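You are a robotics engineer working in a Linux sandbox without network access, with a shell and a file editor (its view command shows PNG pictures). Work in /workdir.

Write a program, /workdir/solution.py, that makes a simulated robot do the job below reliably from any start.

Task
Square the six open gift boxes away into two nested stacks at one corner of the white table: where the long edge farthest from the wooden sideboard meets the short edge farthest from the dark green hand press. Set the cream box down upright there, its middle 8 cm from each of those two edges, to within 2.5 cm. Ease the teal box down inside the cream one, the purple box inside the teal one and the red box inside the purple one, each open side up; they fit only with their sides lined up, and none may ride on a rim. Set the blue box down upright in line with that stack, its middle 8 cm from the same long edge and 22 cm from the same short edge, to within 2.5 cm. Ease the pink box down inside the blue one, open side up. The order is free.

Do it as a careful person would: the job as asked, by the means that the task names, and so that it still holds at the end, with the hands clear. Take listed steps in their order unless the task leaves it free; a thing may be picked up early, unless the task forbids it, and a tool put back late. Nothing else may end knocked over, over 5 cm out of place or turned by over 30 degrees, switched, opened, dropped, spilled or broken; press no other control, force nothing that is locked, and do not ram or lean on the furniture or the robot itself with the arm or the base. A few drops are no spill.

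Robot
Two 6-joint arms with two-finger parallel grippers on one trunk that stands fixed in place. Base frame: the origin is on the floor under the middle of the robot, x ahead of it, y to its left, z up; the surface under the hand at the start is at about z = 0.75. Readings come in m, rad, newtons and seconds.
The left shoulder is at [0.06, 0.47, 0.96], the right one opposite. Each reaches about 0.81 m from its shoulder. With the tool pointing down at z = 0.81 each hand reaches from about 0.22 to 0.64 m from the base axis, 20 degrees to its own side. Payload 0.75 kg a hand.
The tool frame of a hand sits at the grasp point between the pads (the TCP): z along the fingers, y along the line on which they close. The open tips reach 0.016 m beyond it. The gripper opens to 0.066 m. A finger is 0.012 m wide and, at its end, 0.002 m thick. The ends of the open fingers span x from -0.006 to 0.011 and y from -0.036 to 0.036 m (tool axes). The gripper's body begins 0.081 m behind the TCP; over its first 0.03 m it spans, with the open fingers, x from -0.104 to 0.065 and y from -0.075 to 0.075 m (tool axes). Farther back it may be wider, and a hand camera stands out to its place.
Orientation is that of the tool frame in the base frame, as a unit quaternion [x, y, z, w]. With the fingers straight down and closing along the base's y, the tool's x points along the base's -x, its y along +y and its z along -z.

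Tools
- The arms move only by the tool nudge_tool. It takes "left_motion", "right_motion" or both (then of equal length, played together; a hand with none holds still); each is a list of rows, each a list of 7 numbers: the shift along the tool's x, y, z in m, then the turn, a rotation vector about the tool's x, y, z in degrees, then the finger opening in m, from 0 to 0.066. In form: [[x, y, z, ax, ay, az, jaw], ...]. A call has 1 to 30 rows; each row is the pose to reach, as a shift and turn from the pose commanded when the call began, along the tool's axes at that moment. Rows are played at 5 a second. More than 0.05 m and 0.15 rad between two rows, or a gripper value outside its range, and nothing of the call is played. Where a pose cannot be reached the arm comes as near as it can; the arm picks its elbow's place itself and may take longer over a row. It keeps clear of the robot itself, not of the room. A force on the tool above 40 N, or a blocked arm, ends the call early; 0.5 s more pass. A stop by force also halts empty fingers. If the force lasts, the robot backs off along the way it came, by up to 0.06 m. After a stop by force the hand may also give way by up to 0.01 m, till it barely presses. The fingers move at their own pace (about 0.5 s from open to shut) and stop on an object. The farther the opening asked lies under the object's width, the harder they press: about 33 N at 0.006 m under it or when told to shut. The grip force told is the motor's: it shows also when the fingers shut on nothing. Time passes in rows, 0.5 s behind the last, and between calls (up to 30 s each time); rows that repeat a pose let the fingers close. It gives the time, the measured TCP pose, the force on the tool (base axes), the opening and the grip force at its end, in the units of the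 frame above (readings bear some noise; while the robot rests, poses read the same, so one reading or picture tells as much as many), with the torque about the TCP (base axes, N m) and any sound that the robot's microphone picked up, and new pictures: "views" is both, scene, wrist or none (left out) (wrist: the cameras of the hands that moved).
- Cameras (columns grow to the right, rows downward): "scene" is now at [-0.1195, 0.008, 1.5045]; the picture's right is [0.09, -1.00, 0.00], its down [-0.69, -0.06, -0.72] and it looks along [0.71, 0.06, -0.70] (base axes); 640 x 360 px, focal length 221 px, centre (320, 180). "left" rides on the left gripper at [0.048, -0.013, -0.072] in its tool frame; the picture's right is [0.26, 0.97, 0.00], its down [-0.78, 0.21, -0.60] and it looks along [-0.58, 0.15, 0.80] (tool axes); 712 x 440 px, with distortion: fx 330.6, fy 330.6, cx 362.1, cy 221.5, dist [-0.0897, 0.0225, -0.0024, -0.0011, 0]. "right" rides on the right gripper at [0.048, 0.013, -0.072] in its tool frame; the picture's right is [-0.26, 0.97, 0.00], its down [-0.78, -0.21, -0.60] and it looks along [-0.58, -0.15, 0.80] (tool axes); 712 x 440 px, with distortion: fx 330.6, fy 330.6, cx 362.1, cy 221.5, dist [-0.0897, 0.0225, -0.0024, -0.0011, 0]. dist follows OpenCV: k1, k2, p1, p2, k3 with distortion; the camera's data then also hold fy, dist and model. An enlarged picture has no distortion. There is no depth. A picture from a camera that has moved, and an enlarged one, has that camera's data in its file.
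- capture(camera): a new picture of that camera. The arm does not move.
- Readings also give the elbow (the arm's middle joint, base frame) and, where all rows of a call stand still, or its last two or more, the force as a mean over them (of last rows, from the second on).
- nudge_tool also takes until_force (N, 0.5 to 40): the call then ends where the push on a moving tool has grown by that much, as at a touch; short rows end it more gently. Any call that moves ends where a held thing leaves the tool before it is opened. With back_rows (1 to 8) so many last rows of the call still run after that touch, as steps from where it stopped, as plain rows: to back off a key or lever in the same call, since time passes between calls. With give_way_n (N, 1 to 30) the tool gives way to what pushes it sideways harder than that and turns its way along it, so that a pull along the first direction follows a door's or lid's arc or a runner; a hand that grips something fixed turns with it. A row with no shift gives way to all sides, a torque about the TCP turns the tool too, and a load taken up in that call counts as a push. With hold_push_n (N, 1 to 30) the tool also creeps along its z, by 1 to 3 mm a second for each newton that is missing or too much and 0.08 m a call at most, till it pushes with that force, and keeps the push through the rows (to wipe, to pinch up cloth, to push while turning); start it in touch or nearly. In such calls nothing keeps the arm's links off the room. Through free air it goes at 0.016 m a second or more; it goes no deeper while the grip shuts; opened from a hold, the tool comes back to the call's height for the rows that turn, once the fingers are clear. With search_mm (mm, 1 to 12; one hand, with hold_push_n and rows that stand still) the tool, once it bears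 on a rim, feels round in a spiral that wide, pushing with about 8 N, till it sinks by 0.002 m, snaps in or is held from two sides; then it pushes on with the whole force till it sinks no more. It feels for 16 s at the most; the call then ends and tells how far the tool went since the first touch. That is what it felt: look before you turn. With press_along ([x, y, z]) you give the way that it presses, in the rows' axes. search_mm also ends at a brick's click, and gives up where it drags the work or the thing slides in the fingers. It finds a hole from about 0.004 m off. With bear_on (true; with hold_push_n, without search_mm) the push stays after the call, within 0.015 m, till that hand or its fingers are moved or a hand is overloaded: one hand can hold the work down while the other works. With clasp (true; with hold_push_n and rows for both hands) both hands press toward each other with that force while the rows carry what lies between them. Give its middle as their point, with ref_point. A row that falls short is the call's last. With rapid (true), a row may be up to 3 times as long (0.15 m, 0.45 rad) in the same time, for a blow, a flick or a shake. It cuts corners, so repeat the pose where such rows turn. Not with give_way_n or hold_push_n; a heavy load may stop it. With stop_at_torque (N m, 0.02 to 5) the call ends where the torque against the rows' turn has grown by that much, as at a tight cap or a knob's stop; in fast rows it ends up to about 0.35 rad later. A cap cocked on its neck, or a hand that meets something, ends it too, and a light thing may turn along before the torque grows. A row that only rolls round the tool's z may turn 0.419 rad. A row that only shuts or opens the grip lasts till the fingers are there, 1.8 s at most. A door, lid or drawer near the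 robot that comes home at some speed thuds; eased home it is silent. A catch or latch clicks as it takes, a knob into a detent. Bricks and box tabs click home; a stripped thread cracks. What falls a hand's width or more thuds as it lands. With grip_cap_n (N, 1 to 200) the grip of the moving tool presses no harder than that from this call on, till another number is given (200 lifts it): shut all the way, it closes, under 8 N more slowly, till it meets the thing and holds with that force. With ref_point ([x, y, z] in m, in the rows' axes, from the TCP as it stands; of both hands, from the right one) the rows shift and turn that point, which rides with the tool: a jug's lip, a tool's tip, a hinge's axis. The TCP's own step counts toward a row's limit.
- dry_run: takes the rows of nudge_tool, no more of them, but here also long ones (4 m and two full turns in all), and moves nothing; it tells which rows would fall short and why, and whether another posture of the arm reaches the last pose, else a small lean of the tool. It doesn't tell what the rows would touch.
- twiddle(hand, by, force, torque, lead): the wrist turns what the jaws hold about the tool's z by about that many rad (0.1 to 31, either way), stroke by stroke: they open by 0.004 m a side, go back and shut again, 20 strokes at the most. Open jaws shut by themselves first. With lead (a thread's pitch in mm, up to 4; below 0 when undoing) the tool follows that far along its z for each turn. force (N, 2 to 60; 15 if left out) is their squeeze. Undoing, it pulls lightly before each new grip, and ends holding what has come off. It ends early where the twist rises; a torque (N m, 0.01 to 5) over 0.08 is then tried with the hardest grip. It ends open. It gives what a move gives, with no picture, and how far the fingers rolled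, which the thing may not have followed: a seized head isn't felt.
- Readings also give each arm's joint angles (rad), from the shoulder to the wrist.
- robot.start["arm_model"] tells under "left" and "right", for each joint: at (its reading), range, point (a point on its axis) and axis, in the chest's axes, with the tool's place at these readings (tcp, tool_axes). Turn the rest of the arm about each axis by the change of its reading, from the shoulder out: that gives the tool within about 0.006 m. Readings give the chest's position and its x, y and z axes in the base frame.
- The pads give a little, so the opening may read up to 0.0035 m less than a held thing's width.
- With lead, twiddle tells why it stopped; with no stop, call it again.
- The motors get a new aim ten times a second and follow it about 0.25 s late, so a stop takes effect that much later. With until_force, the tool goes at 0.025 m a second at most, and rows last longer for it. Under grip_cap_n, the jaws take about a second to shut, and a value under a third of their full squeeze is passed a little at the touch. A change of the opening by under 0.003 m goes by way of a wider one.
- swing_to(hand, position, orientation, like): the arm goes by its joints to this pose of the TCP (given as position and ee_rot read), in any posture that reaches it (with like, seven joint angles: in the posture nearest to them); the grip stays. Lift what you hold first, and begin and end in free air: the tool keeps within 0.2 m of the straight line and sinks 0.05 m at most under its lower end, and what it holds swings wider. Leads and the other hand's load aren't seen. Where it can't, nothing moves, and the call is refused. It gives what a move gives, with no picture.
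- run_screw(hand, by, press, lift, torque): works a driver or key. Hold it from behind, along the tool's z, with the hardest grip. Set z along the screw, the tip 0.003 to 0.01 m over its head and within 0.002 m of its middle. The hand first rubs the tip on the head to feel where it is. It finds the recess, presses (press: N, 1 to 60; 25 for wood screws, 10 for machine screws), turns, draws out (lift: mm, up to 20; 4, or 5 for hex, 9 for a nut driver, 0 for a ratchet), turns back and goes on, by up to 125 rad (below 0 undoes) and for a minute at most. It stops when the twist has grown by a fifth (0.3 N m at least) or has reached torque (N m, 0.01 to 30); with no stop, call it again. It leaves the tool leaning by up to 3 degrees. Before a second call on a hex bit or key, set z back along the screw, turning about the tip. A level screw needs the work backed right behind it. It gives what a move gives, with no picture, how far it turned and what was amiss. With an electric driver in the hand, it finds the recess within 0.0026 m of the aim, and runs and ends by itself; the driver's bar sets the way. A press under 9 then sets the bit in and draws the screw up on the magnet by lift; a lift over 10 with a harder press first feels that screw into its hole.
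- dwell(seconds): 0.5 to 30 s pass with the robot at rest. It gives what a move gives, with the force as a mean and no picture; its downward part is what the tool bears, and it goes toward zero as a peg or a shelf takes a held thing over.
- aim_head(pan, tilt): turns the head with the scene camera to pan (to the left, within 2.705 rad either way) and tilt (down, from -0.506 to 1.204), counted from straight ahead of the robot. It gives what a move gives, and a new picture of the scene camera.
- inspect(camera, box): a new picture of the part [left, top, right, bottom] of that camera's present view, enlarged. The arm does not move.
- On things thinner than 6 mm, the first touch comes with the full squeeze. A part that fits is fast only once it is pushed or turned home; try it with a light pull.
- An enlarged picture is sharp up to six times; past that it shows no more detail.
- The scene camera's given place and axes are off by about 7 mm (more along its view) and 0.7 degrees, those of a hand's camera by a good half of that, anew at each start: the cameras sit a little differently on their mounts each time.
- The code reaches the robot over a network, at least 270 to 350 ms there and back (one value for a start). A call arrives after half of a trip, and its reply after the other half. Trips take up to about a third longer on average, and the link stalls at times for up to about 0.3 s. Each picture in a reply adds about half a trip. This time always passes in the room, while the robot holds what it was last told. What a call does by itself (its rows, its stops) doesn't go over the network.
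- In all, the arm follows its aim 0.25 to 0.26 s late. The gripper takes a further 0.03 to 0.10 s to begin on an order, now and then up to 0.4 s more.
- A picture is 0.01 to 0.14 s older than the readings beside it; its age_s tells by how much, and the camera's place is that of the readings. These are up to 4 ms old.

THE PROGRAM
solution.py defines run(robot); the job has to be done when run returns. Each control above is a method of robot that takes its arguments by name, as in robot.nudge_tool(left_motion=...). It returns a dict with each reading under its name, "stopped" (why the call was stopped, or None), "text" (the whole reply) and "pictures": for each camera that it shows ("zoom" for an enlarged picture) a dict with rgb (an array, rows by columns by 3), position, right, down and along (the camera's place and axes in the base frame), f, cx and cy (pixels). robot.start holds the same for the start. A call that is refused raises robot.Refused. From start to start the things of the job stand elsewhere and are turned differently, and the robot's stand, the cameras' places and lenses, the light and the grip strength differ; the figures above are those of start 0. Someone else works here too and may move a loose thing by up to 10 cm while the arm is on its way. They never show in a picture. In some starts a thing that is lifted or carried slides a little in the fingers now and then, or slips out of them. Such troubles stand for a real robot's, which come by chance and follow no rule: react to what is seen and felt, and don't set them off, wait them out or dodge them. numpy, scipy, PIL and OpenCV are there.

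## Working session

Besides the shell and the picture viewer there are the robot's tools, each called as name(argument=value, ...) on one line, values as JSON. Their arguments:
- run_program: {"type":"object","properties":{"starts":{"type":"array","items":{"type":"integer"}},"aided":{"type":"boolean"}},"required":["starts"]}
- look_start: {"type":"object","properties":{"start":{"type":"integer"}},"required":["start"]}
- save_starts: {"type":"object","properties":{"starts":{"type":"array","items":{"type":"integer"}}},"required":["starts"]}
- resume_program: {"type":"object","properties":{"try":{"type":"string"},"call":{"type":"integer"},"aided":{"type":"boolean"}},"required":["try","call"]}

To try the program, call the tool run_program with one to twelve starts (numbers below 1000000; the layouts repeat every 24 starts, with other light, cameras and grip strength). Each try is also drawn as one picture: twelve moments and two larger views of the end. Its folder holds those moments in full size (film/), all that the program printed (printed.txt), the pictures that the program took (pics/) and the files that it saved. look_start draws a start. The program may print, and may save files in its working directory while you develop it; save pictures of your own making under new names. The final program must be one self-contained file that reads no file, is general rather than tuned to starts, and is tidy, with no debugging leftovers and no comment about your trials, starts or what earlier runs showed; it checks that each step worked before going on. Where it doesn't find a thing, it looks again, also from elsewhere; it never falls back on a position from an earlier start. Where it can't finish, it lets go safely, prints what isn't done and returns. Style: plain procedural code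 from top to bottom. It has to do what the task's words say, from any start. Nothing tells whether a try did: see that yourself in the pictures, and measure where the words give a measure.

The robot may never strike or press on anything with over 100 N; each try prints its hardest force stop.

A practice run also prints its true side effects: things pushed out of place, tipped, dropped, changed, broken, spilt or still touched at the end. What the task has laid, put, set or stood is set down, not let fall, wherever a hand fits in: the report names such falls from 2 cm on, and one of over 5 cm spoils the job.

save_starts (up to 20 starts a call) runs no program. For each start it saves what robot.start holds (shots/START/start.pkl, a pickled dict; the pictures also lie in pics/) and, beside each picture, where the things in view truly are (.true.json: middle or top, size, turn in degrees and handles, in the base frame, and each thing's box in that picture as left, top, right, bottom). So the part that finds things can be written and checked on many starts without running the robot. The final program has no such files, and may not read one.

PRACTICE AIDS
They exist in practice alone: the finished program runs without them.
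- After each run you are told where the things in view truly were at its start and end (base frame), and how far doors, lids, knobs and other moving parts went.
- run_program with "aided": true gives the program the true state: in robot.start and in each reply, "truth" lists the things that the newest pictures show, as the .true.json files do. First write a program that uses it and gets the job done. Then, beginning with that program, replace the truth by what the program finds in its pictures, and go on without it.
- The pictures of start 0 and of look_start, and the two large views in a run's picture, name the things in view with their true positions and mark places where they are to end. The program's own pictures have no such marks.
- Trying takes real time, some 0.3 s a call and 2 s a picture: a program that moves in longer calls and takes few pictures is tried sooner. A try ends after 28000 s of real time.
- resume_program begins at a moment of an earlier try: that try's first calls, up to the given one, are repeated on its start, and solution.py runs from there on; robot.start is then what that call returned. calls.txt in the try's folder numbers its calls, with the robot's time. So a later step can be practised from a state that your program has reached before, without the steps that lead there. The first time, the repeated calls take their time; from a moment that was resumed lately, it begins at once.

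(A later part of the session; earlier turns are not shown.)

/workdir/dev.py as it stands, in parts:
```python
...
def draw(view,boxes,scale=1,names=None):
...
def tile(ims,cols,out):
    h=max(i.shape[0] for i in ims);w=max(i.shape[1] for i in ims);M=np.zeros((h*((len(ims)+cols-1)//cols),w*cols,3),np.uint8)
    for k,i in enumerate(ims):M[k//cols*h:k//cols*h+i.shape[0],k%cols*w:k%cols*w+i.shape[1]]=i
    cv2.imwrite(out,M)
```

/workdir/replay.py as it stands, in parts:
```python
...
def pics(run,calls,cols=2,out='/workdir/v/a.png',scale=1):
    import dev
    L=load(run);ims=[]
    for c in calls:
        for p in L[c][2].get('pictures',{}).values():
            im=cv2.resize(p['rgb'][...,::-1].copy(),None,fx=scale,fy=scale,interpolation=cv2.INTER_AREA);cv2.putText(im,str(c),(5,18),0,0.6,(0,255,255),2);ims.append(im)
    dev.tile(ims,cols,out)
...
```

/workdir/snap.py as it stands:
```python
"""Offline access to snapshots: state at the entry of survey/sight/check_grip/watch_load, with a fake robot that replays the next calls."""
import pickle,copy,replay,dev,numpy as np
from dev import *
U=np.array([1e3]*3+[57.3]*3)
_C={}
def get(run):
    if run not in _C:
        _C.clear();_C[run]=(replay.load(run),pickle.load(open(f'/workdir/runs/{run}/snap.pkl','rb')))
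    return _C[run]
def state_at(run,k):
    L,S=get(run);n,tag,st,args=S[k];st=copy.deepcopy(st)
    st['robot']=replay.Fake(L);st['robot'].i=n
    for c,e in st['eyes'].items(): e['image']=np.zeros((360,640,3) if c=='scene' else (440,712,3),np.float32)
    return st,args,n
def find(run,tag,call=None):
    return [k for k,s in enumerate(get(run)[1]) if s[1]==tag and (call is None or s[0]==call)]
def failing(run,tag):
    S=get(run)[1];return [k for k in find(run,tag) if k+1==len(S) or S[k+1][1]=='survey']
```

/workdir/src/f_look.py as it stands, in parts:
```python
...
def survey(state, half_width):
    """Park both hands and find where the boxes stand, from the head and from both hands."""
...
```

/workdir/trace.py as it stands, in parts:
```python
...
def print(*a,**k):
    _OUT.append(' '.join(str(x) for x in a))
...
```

```bash
cd /workdir; grep -n -E 'SHIFT|Setback|STOP|REFUSED|Error' runs/015_start22/trace.txt | cut -c1-220; awk '/SHIFT blue/{f=1} f{print; n++} n>48{exit}' runs/015_start22/trace.txt | cut -c1-230
```

```text
8:#11 SHIFT cream -> [366.7 249.4] left cost 0.0 lean 0 q [ 1.   0.6  1.7 -0.   0.9 -0.8] [ 0.7  0.3  2.2 -0.   0.7 -0.9] mount [-4.4  1.1  0.9] {-1: 1, 1: 1}
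27:#38 SHIFT blue -> [ 353.7 -190.5] left cost 24.2 lean 48 q [ 0.5  1.2  0.7 -0.6  0.5  0.8] [ 1.1  1.   1.   0.8  0.5 -1.1] mount [-4.4  1.1  0.9] {-1: 1, 1: 1}
39:   STOP 51 stopped in row 4 (left hand): the force on the tool passed its limit at 40 N (the readings are from after the stop); the commanded pose is now the measured one
40:   STOP 52 stopped in row 3 (left hand): the force on the tool passed its limit at 40 N (the readings are from after the stop); the commanded pose is now the measured one
41:Setback: the left arm was stopped: stopped in row 3 (left hand): the force on the tool passed its limit at 40 N (the readings are from after the stop); the commanded pose is now the measured one
49:#62 SHIFT blue -> [ 353.7 -190.5] left cost 25.0 lean 48 q [ 0.5  1.1  0.8 -0.7  0.5  0.8] [ 1.1  1.   1.   0.8  0.5 -1.1] mount [-4.4  1.1  0.9] {-1: 2, 1: 1}
54:Setback: the blue box is not where it was
62:#77 SHIFT blue -> [ 353.7 -190.5] left cost 26.4 lean 48 q [ 0.5  1.1  0.8 -0.7  0.5  0.8] [ 1.1  1.   1.   0.8  0.5 -1.1] mount [-5.6  1.4 -2. ] {-1: 3, 1: 2}
81:#105 SHIFT teal -> cream left cost 0.0 lean 0 q [ 0.5  0.6  1.6 -0.   1.  -1.1] [ 0.7  0.3  2.1 -0.   0.7 -0.9] mount [-5.6  1.5 -2. ] {-1: 4, 1: 2}
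101:#137 SHIFT purple -> teal left cost 1.4 lean 16 q [ 0.7  0.8  1.2 -0.2  0.9 -2.2] [ 0.6  0.2  2.3 -0.4  0.5 -2.2] mount [-5.6  1.5 -1.9] {-1: 5, 1: 2}
122:#169 SHIFT red -> purple left cost 3.3 lean 16 q [ 1.1  0.9  1.1 -0.2  1.  -2.3] [ 0.7  0.3  2.2 -0.4  0.5 -2.1] mount [-5.6  1.5 -1.9] {-1: 6, 1: 2}
144:#202 SHIFT blue -> [365.8 109.4] right cost 3.6 lean 32 q [ 0.6  0.3  2.3  1.2  0.5 -2. ] [ 1.1  0.9  1.1  0.4  0.7 -0.8] mount [4.4 1.1 0.3] {-1: 1, 1: 1}
162:#226 SHIFT pink -> [354.9 -10.5] right cost 5.9 lean 24 q [ 0.8  0.9  1.  -0.3  0.8 -2.4] [ 1.1  0.7  1.6 -0.5  0.8 -1.6] mount [4.4 1.2 0.3] {-1: 2, 1: 2}
181:#251 SHIFT pink -> blue left cost 1.1 lean 8 q [1.  0.9 1.1 0.1 1.  2.5] [0.8 0.6 1.7 0.1 0.8 2.3] mount [-4.4  1.1  0.9] {-1: 7, 1: 3}
#38 SHIFT blue -> [ 353.7 -190.5] left cost 24.2 lean 48 q [ 0.5  1.2  0.7 -0.6  0.5  0.8] [ 1.1  1.   1.   0.8  0.5 -1.1] mount [-4.4  1.1  0.9] {-1: 1, 1: 1}
#40   sight blue 0.65:111 err [  1.5 -24.4   4.9   2.7  -2.8  -3. ] miss [-80.2 -21.8  71.7  -2.9  -3.7  -3.1]
#41   sight blue 0.69:96 err [  3.1 -22.4   5.9   3.   -3.2  -2.5] miss [-38.    3.8  34.4  -0.   -0.4   0.6]
#42   sight blue 0.68:90 err [  3.6 -21.8   7.5   3.2  -3.7  -2.1] miss [-19.8   3.   20.1   0.2  -0.2   0.4]
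#43   sight blue 0.59:86 err [  4.4 -21.1   6.2   3.5  -3.1  -1.9] miss [-20.9   2.3  14.1   0.3   1.    0.3]
#44   sight blue 0.57:86 err [  4.  -22.3   6.1   3.5  -3.2  -2.1] miss [-22.4   2.   13.7   0.4   0.5   0.1]
#45   sight blue 0.51:59 err [  4.2 -22.    8.8   3.4  -4.2  -2. ] miss [ 2.1  5.3  6.4 -0.4 -1.4  0.8]
#46   sight blue 0.53:58 err [  4.2 -21.5   9.    3.5  -4.2  -1.9] miss [ 3.7  5.8  5.  -0.5 -0.5  1. ]
#47   sight blue 0.60:57 err [  3.9 -20.7   7.9   3.6  -4.   -1.8] miss [ 2.7  7.2  1.6 -0.6 -0.1  1. ]
#48   grip blue 0.00:43 w 2.1 change [0. 0. 0. 0. 0. 0.] depth 9.6 wall -1.3
#49   grip blue 0.16:55 w 2.1 change [0. 0. 0. 0. 0. 0.] depth 9.6 wall -1.3
#50   grip blue 0.16:55 w 2.1 change [0. 0. 0. 0. 0. 0.] depth 9.6 wall -1.3
   STOP 51 stopped in row 4 (left hand): the force on the tool passed its limit at 40 N (the readings are from after the stop); the commanded pose is now the measured one
   STOP 52 stopped in row 3 (left hand): the force on the tool passed its limit at 40 N (the readings are from after the stop); the commanded pose is now the measured one
Setback: the left arm was stopped: stopped in row 3 (left hand): the force on the tool passed its limit at 40 N (the readings are from after the stop); the commanded pose is now the measured one
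#62 survey t=135 corner [287.3 330. ] {} errL [ 6.9  2.  -6.1  5.3  1.5  0.2] errR [ 4.   1.1 -5.3 -2.4 -1.5  0.6]
      red [348.2 -51.2 750. ] -25.2 tilt 0.0 0.96:142/0.81:142/0.97:142/0.00:0/0.00:0/0.00:0
      pink [528.8 -12.8 750. ] 12.1 tilt 0.0 0.76:142/0.81:107/0.92:93/0.71:142/0.00:0/0.00:0
      purple [531.8 103.7 750. ] 6.4 tilt 0.0 0.55:142/0.62:123/0.73:121/0.68:142/0.56:97/0.00:8
      cream [366.2 248.9 750. ] 0.1 tilt 0.0 0.79:174/0.89:174/0.94:174/1.00:25/0.98:55/0.00:0
      teal [513.7 234.4 750. ] -1.2 tilt 0.0 0.51:142/0.41:91/0.66:125/0.47:97/0.58:142/0.00:0
      blue [742.3 234.2 754. ] -6.2 tilt 2.0 0.58:142/0.00:2/0.19:64/0.75:20/0.67:12/0.81:133
#62 SHIFT blue -> [ 353.7 -190.5] left cost 25.0 lean 48 q [ 0.5  1.1  0.8 -0.7  0.5  0.8] [ 1.1  1.   1.   0.8  0.5 -1.1] mount [-4.4  1.1  0.9] {-1: 2, 1: 1}
#64   sight blue 0.55:102 err [  0.3 -21.9   4.    1.3  -2.2  -4.5] miss [-79.9 -22.2  71.2  -3.9  -3.3  -5. ]
#65   sight blue 0.53:92 err [  1.9 -22.1   6.5   1.5  -3.2  -4.5] miss [-37.5   4.9  35.3   0.2  -0.7   0.1]
#66   sight blue 0.49:86 err [  2.1 -22.1   6.7   1.8  -3.3  -4.5] miss [-20.2   3.1  20.5   0.4  -0.5   0.3]
#67   sight blue 0.44:85 err [  2.3 -21.6   6.7   1.8  -3.3  -4.3] miss [-18.3   2.4  19.8   0.1  -0.6   0.3]
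Setback: the blue box is not where it was
#77 survey t=188 corner [287.3 330. ] {} errL [ 6.4  2.2 -8.4  5.3  1.3  0.2] errR [ 3.9  0.9 -4.8 -2.4 -1.6  0.5]
      red [348.3 -51.3 750. ] -25.2 tilt 0.0 0.95:142/0.80:142/0.95:142/0.00:0/0.00:0/0.00:0
      pink [528.8 -12.8 750. ] 12.1 tilt 0.0 0.77:142/0.83:108/0.91:93/0.70:142/0.00:0/0.00:0
      purple [531.9 103.7 750. ] 6.5 tilt 0.0 0.53:142/0.61:123/0.77:121/0.72:142/0.58:97/0.18:11
      cream [366.3 248.9 750. ] 0.1 tilt 0.0 0.76:174/0.89:174/0.94:174/1.00:25/1.00:55/0.00:0
      teal [513.8 234.4 750. ] -1.2 tilt 0.0 0.50:142/0.43:91/0.66:125/0.48:97/0.63:142/0.00:0
      blue [741.7 233.9 754.5] -6.4 tilt 2.0 0.66:142/0.56:9/0.12:64/0.82:22/0.58:12/0.86:135
#77 SHIFT blue -> [ 353.7 -190.5] left cost 26.4 lean 48 q [ 0.5  1.1  0.8 -0.7  0.5  0.8] [ 1.1  1.   1.   0.8  0.5 -1.1] mount [-5.6  1.4 -2. ] {-1: 3, 1: 2}
#79   sight blue 0.75:112 err [  3.2 -24.7   2.4   2.6  -2.7  -2.8] miss [-75.4 -23.5  73.3  -2.9  -3.9  -3.1]
#80   sight blue 0.59:98 err [  5.1 -22.8   4.6   3.   -3.2  -2.3] miss [-39.1   3.5  34.7   0.4  -0.3   0.4]
#81   sight blue 0.48:87 err [  4.8 -22.6   3.8   3.2  -3.3  -2.1] miss [-21.1   3.   16.    0.5   0.1   0.6]
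#82   sight blue 0.62:68 err [  4.5 -22.6   4.2   3.1  -3.6  -2. ] miss [ 1.3  0.2  0.9  0.1 -0.3  0.2]
#83   grip blue 0.45:42 w 2.1 change [ 1.7 -0.2 -0.1  0.3  0.1  0.2] depth 10.4 wall -1.2
#84   grip blue 0.69:55 w 2.1 change [ 0.6  0.1 -0.2 -0.1 -0.1 -0.2] depth 10.5 wall -1.2
#85   grip blue 0.69:55 w 2.1 change [ 0.2  0.  -0.  -0.  -0.1 -0. ] depth 10.5 wall -1.3
#86   grip blue 0.84:51 w 2.1 change [ 1.6  0.2 -0.5 -0.1 -0.  -0.1] depth 11.0 wall -1.4
#88   watch blue 1.00:76/0.96:103 at [ 339.8 -175.4] z [65.8 65.4 66.  66.4] yaw -0.7 TRUE [0.336, -0.177, 0.841] [0.817, 0.866] tilt 1 err [ -9.8  -9.2 -14.5   2.9  -3.1  -2.4]
#91   watch blue 1.00:57/0.93:99 at [ 355.  -189.6] z [10.9 11.3 11.5 11. ] yaw -0.7 TRUE [0.351, -0.191, 0.785] [0.76, 0.809] tilt 1 err [ -9.   -8.8 -12.7   3.   -3.   -2.4]
#94   watch blue 1.00:62/0.88:104 at [ 354.6 -192. ] z [-0.5  0.5  0.4 -0.6] yaw -0.4 TRUE [0.35, -0.194, 0.774] [0.75, 0.799] tilt 1 err [-10.1  -9.  -13.    3.1  -3.2  -2.4]
#105 survey t=263 corner [287.3 330. ] {} errL [ 6.   2.5 -8.9  5.3  1.4  0.1] errR [ 4.4  1.4 -4.8 -2.4 -1.5  0.5]
      red [348. -51. 750.] -25.3 tilt 0.0 0.96:142/0.80:142/0.93:142/0.00:0/0.00:0
```

```bash
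cd /workdir; head -37 runs/015_start22/trace.txt | cut -c1-200 | grep -A7 survey; python3 - <<'E'
import snap,replay
from snap import *
L=get('015_start22')[0]
for i in range(38,54): 
    o=L[i][2];print(i,L[i][0],o.get('left_position'),o.get('left_force'),o.get('left_joint angles'))
replay.pics('015_start22',[36,40,43,47,48,50],2)
E
sed -n 45,60p runs/015_start22/calls.txt; ls runs/015_start22/film
```

```text
#11 survey t=16 corner [287.3 330. ] {} errL [ 8.   3.1 -3.2  5.5  1.6 -0. ] errR [ 0.4  2.5 -5.8 -2.7 -1.6  0.2]
      red [347.8 -50.9 750. ] -25.4 tilt 0.0 0.96:142/0.80:122/0.96:142/0.00:0/0.00:0/0.00:0
      pink [528.8 -12.8 750. ] 12.0 tilt 0.0 0.74:142/0.82:108/0.93:95/0.00:0/0.70:142/0.00:0
      blue [754.5 245.6 750. ] -5.4 tilt 0.0 0.61:109/0.00:0/0.64:66/0.38:129/0.58:19/0.86:7
      purple [532.  103.7 750. ] 6.4 tilt 0.0 0.57:142/0.60:123/0.67:122/0.00:0/0.69:142/0.58:97
      teal [514.3 233.9 750. ] -1.3 tilt 0.0 0.60:142/0.52:94/0.71:125/0.00:0/0.55:98/0.50:142
      cream [371.4  98.7 750. ] -8.9 tilt 0.0 0.83:174/0.86:174/0.89:158/0.00:0/1.00:40/1.00:36
#11 SHIFT cream -> [366.7 249.4] left cost 0.0 lean 0 q [ 1.   0.6  1.7 -0.   0.9 -0.8] [ 0.7  0.3  2.2 -0.   0.7 -0.9] mount [-4.4  1.1  0.9] {-1: 1, 1: 1}
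--
#38 survey t=71 corner [287.3 330. ] {} errL [ 6.8  1.8 -5.2  5.4  1.3  0.1] errR [ 3.4  1.  -5.3 -2.4 -1.4  0.5]
      red [348.2 -51.2 750. ] -25.2 tilt 0.0 0.95:142/0.80:142/0.96:142/0.00:0/0.00:0/0.00:0
      pink [528.8 -12.9 750. ] 12.1 tilt 0.0 0.76:142/0.79:107/0.90:92/0.00:0/0.70:142/0.00:0
      purple [531.8 103.7 750. ] 6.4 tilt 0.0 0.54:142/0.62:123/0.73:121/0.00:0/0.68:142/0.56:97
      cream [366.3 248.9 750. ] 0.1 tilt 0.0 0.76:174/0.89:174/0.93:174/0.00:0/1.00:25/1.00:55
      teal [513.9 234.4 750. ] -1.2 tilt 0.0 0.50:142/0.40:92/0.62:125/0.00:0/0.48:97/0.65:142
      blue [751.4 245.6 754.7] -5.3 tilt 2.1 0.63:135/0.00:0/0.12:64/0.85:129/0.74:19/0.00:0
#38 SHIFT blue -> [ 353.7 -190.5] left cost 24.2 lean 48 q [ 0.5  1.2  0.7 -0.6  0.5  0.8] [ 1.1  1.   1.   0.8  0.5 -1.1] mount [-4.4  1.1  0.9] {-1: 1, 1: 1}
38 inspect None None None
39 nudge_tool [0.6535, 0.2464, 0.8856] [-15.7, 8.6, 4.5] [0.457, 0.658, 0.0, 1.419, -0.92, 0.396, 1.1]
40 nudge_tool [0.6527, 0.2044, 0.8686] [-12.5, 6.2, 4.1] [0.504, 0.721, 0.0, 1.382, -1.012, 0.325, 1.304]
41 nudge_tool [0.6928, 0.2283, 0.8295] [-21.0, 11.1, 4.8] [0.443, 0.895, 0.0, 1.141, -0.716, 0.415, 0.974]
42 nudge_tool [0.7106, 0.2268, 0.815] [-25.1, 13.2, 5.4] [0.428, 0.988, 0.0, 1.005, -0.606, 0.442, 0.846]
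43 nudge_tool [0.7088, 0.226, 0.8097] [4.5, -4.0, 4.2] [0.428, 0.991, 0.0, 1.011, -0.585, 0.435, 0.827]
44 nudge_tool [0.7074, 0.2262, 0.809] [26.8, -12.9, -9.1] [0.428, 0.984, 0.0, 1.03, -0.614, 0.421, 0.853]
45 nudge_tool [0.732, 0.229, 0.8002] [-28.7, 15.3, 9.0] [0.408, 1.093, 0.0, 0.852, -0.541, 0.459, 0.775]
46 nudge_tool [0.7334, 0.2289, 0.7987] [-27.8, 16.6, 9.2] [0.405, 1.108, 0.0, 0.819, -0.494, 0.483, 0.728]
47 nudge_tool [0.7326, 0.2302, 0.7953] [5.4, 2.7, 9.0] [0.403, 1.108, 0.0, 0.826, -0.487, 0.475, 0.724]
48 nudge_tool [0.7295, 0.2234, 0.7924] [-17.8, 10.7, 8.9] [0.412, 1.114, 0.0, 0.826, -0.48, 0.476, 0.705]
49 nudge_tool [0.7271, 0.2212, 0.8734] [-2.5, 1.1, -9.7] [0.415, 0.979, 0.0, 0.806, -0.365, 0.623, 0.576]
50 nudge_tool [0.7286, 0.2216, 0.8693] [-31.1, 13.6, -1.1] [0.407, 1.0, 0.0, 0.768, -0.3, 0.649, 0.524]
51 nudge_tool [0.722, 0.2139, 0.8732] [-30.8, 14.6, 0.7] [0.417, 0.976, 0.0, 0.799, -0.284, 0.641, 0.515]
52 nudge_tool [0.721, 0.2098, 0.8856] [-30.4, 14.2, -1.2] [0.424, 0.953, 0.0, 0.813, -0.302, 0.634, 0.534]
53 nudge_tool [0.7213, 0.2099, 0.886] [-21.8, 9.5, 0.4] [0.424, 0.953, 0.0, 0.812, -0.304, 0.635, 0.534]
45 108.2 s nudge_tool
46 110.3 s nudge_tool
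47 112.4 s nudge_tool
48 114.5 s nudge_tool
49 118.1 s nudge_tool
50 120.1 s nudge_tool
51 122.0 s nudge_tool
52 123.6 s nudge_tool
53 125.2 s nudge_tool
54 127.8 s nudge_tool
55 134.0 s nudge_tool
56 135.1 s swing_to
57 135.4 s inspect
58 136.4 s inspect
59 138.4 s inspect
60 139.4 s inspect
00_0s.png
01_22s.png
02_52s.png
03_75s.png
04_112s.png
05_164s.png
06_214s.png
07_266s.png
08_335s.png
09_418s.png
10_517s.png
11_627s.png
```

View /workdir/v/a.png

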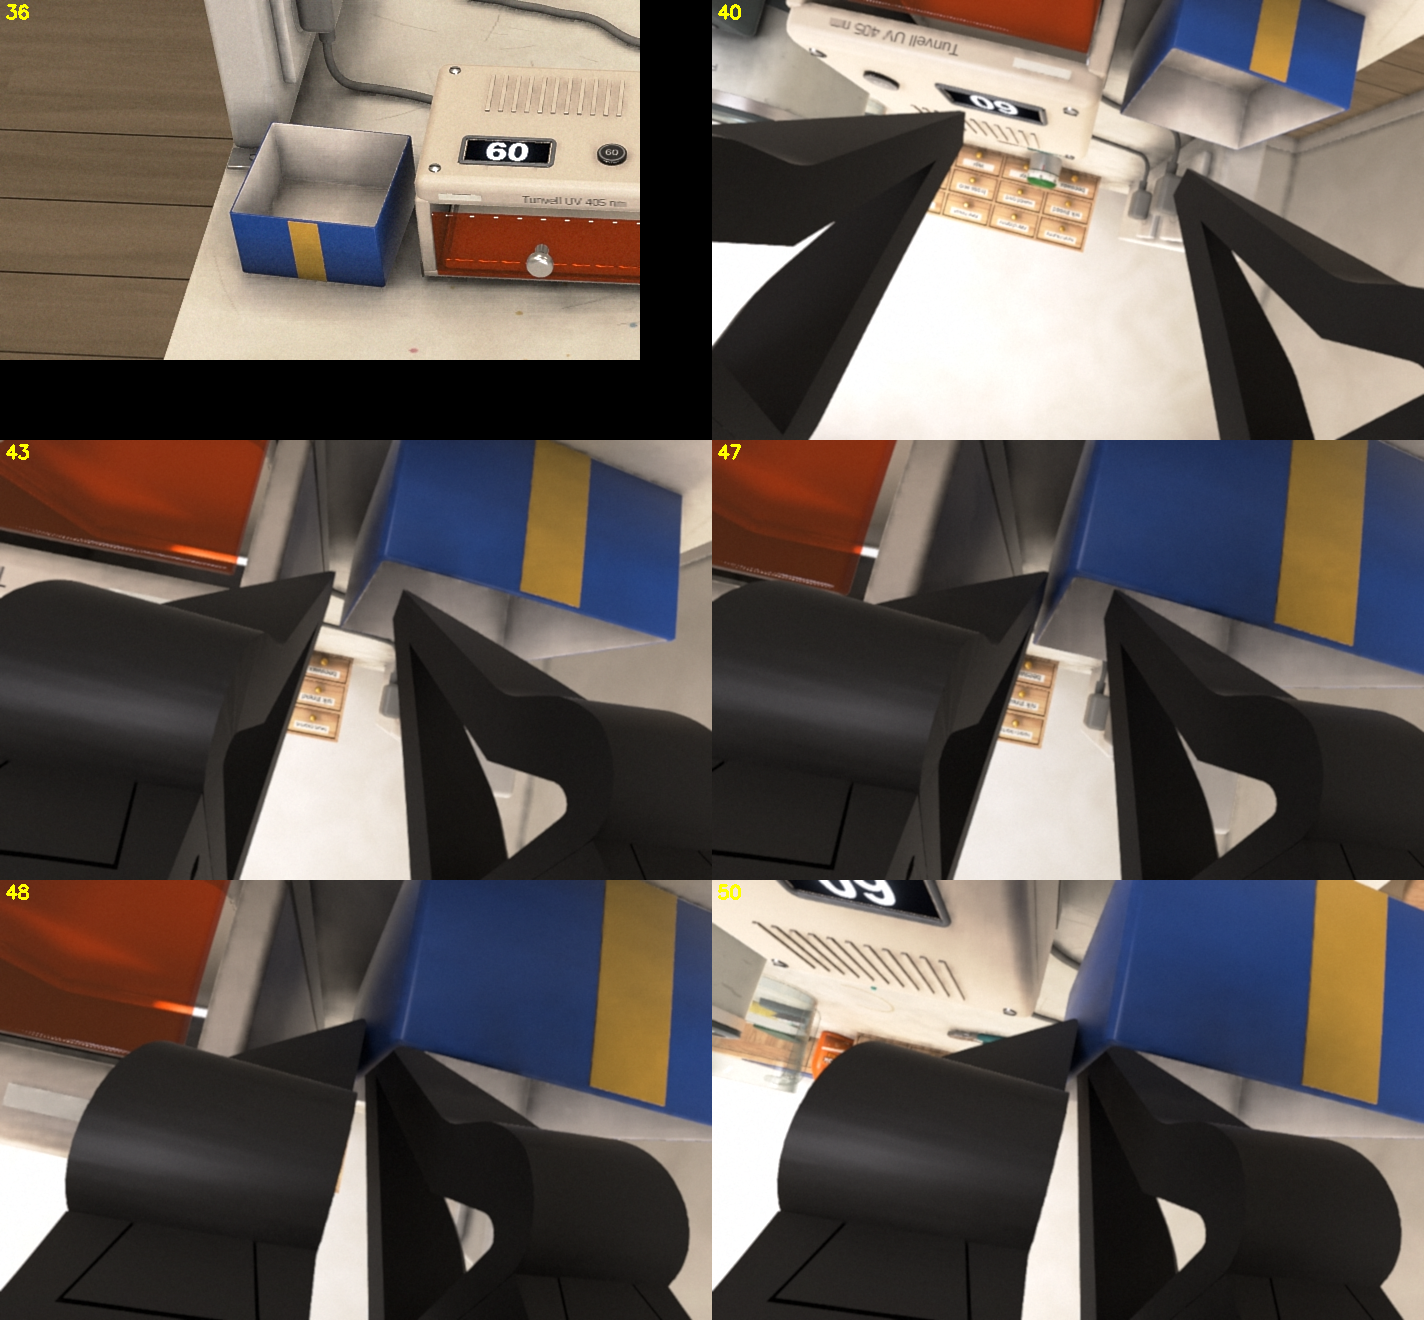

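View /workdir/runs/015_start22/film.png

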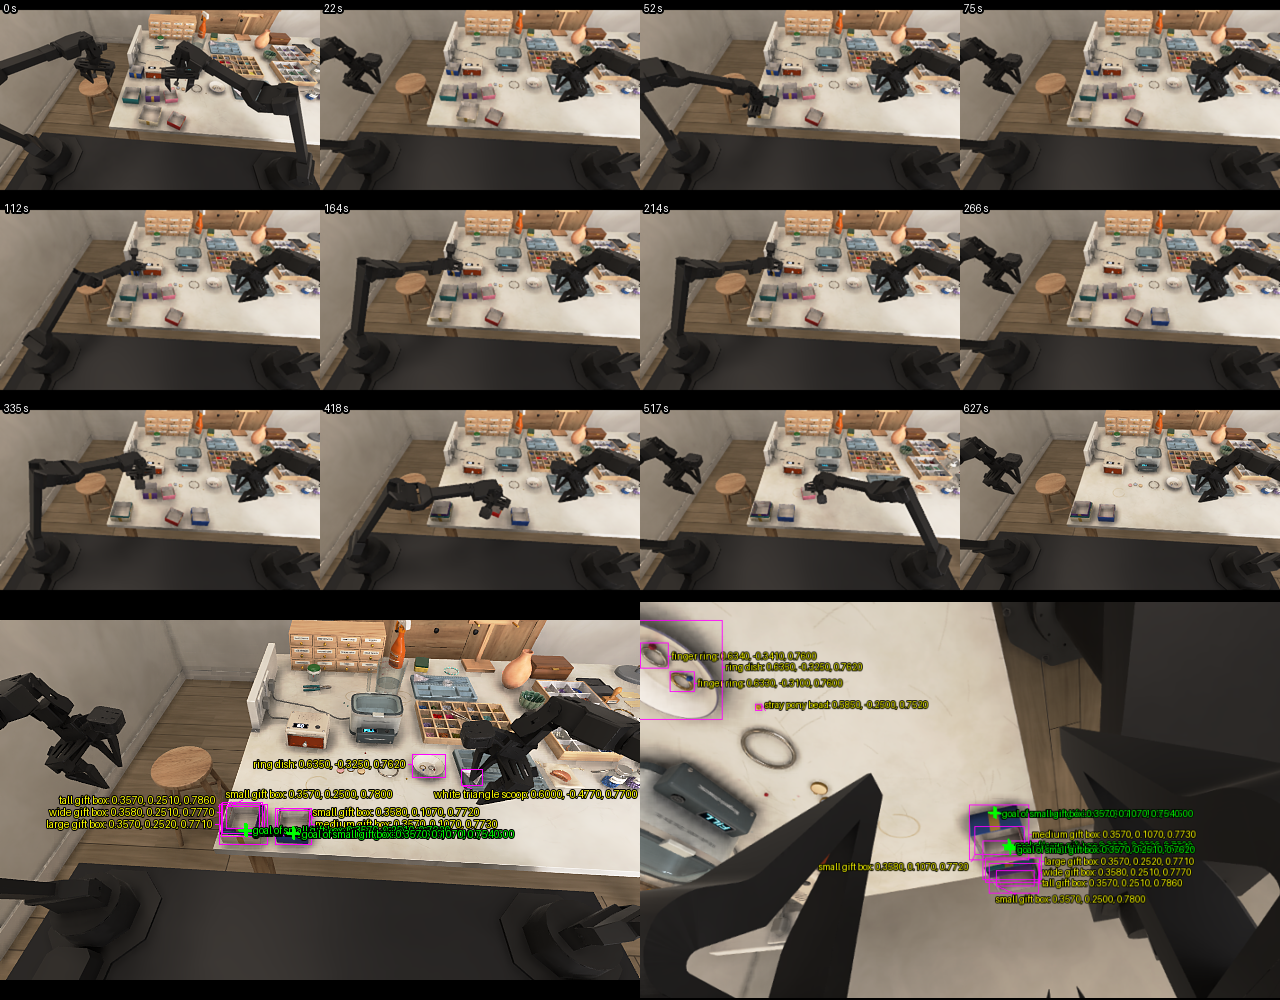

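```bash
cd /workdir; python3 - <<'E'
import snap,dev,replay
from snap import *
run='015_start22';k=find(run,'survey')[0];st,args,n=state_at(run,k)
V=survey(st,*args);print({c:e['offset']*U for c,e in st['eyes'].items()})
tile([draw(v,st['boxes'],1) for v in V],2,'v/a.png')
E
```

```text
{'scene': array([  0.  ,   0.  , -19.82,   0.11,  -0.44,  -0.  ]), 'right': array([-1.51,  1.86, -3.58, -2.44, -1.63,  0.23]), 'left': array([11.79, -5.89,  3.2 ,  5.35,  1.54, -0.03])}
```

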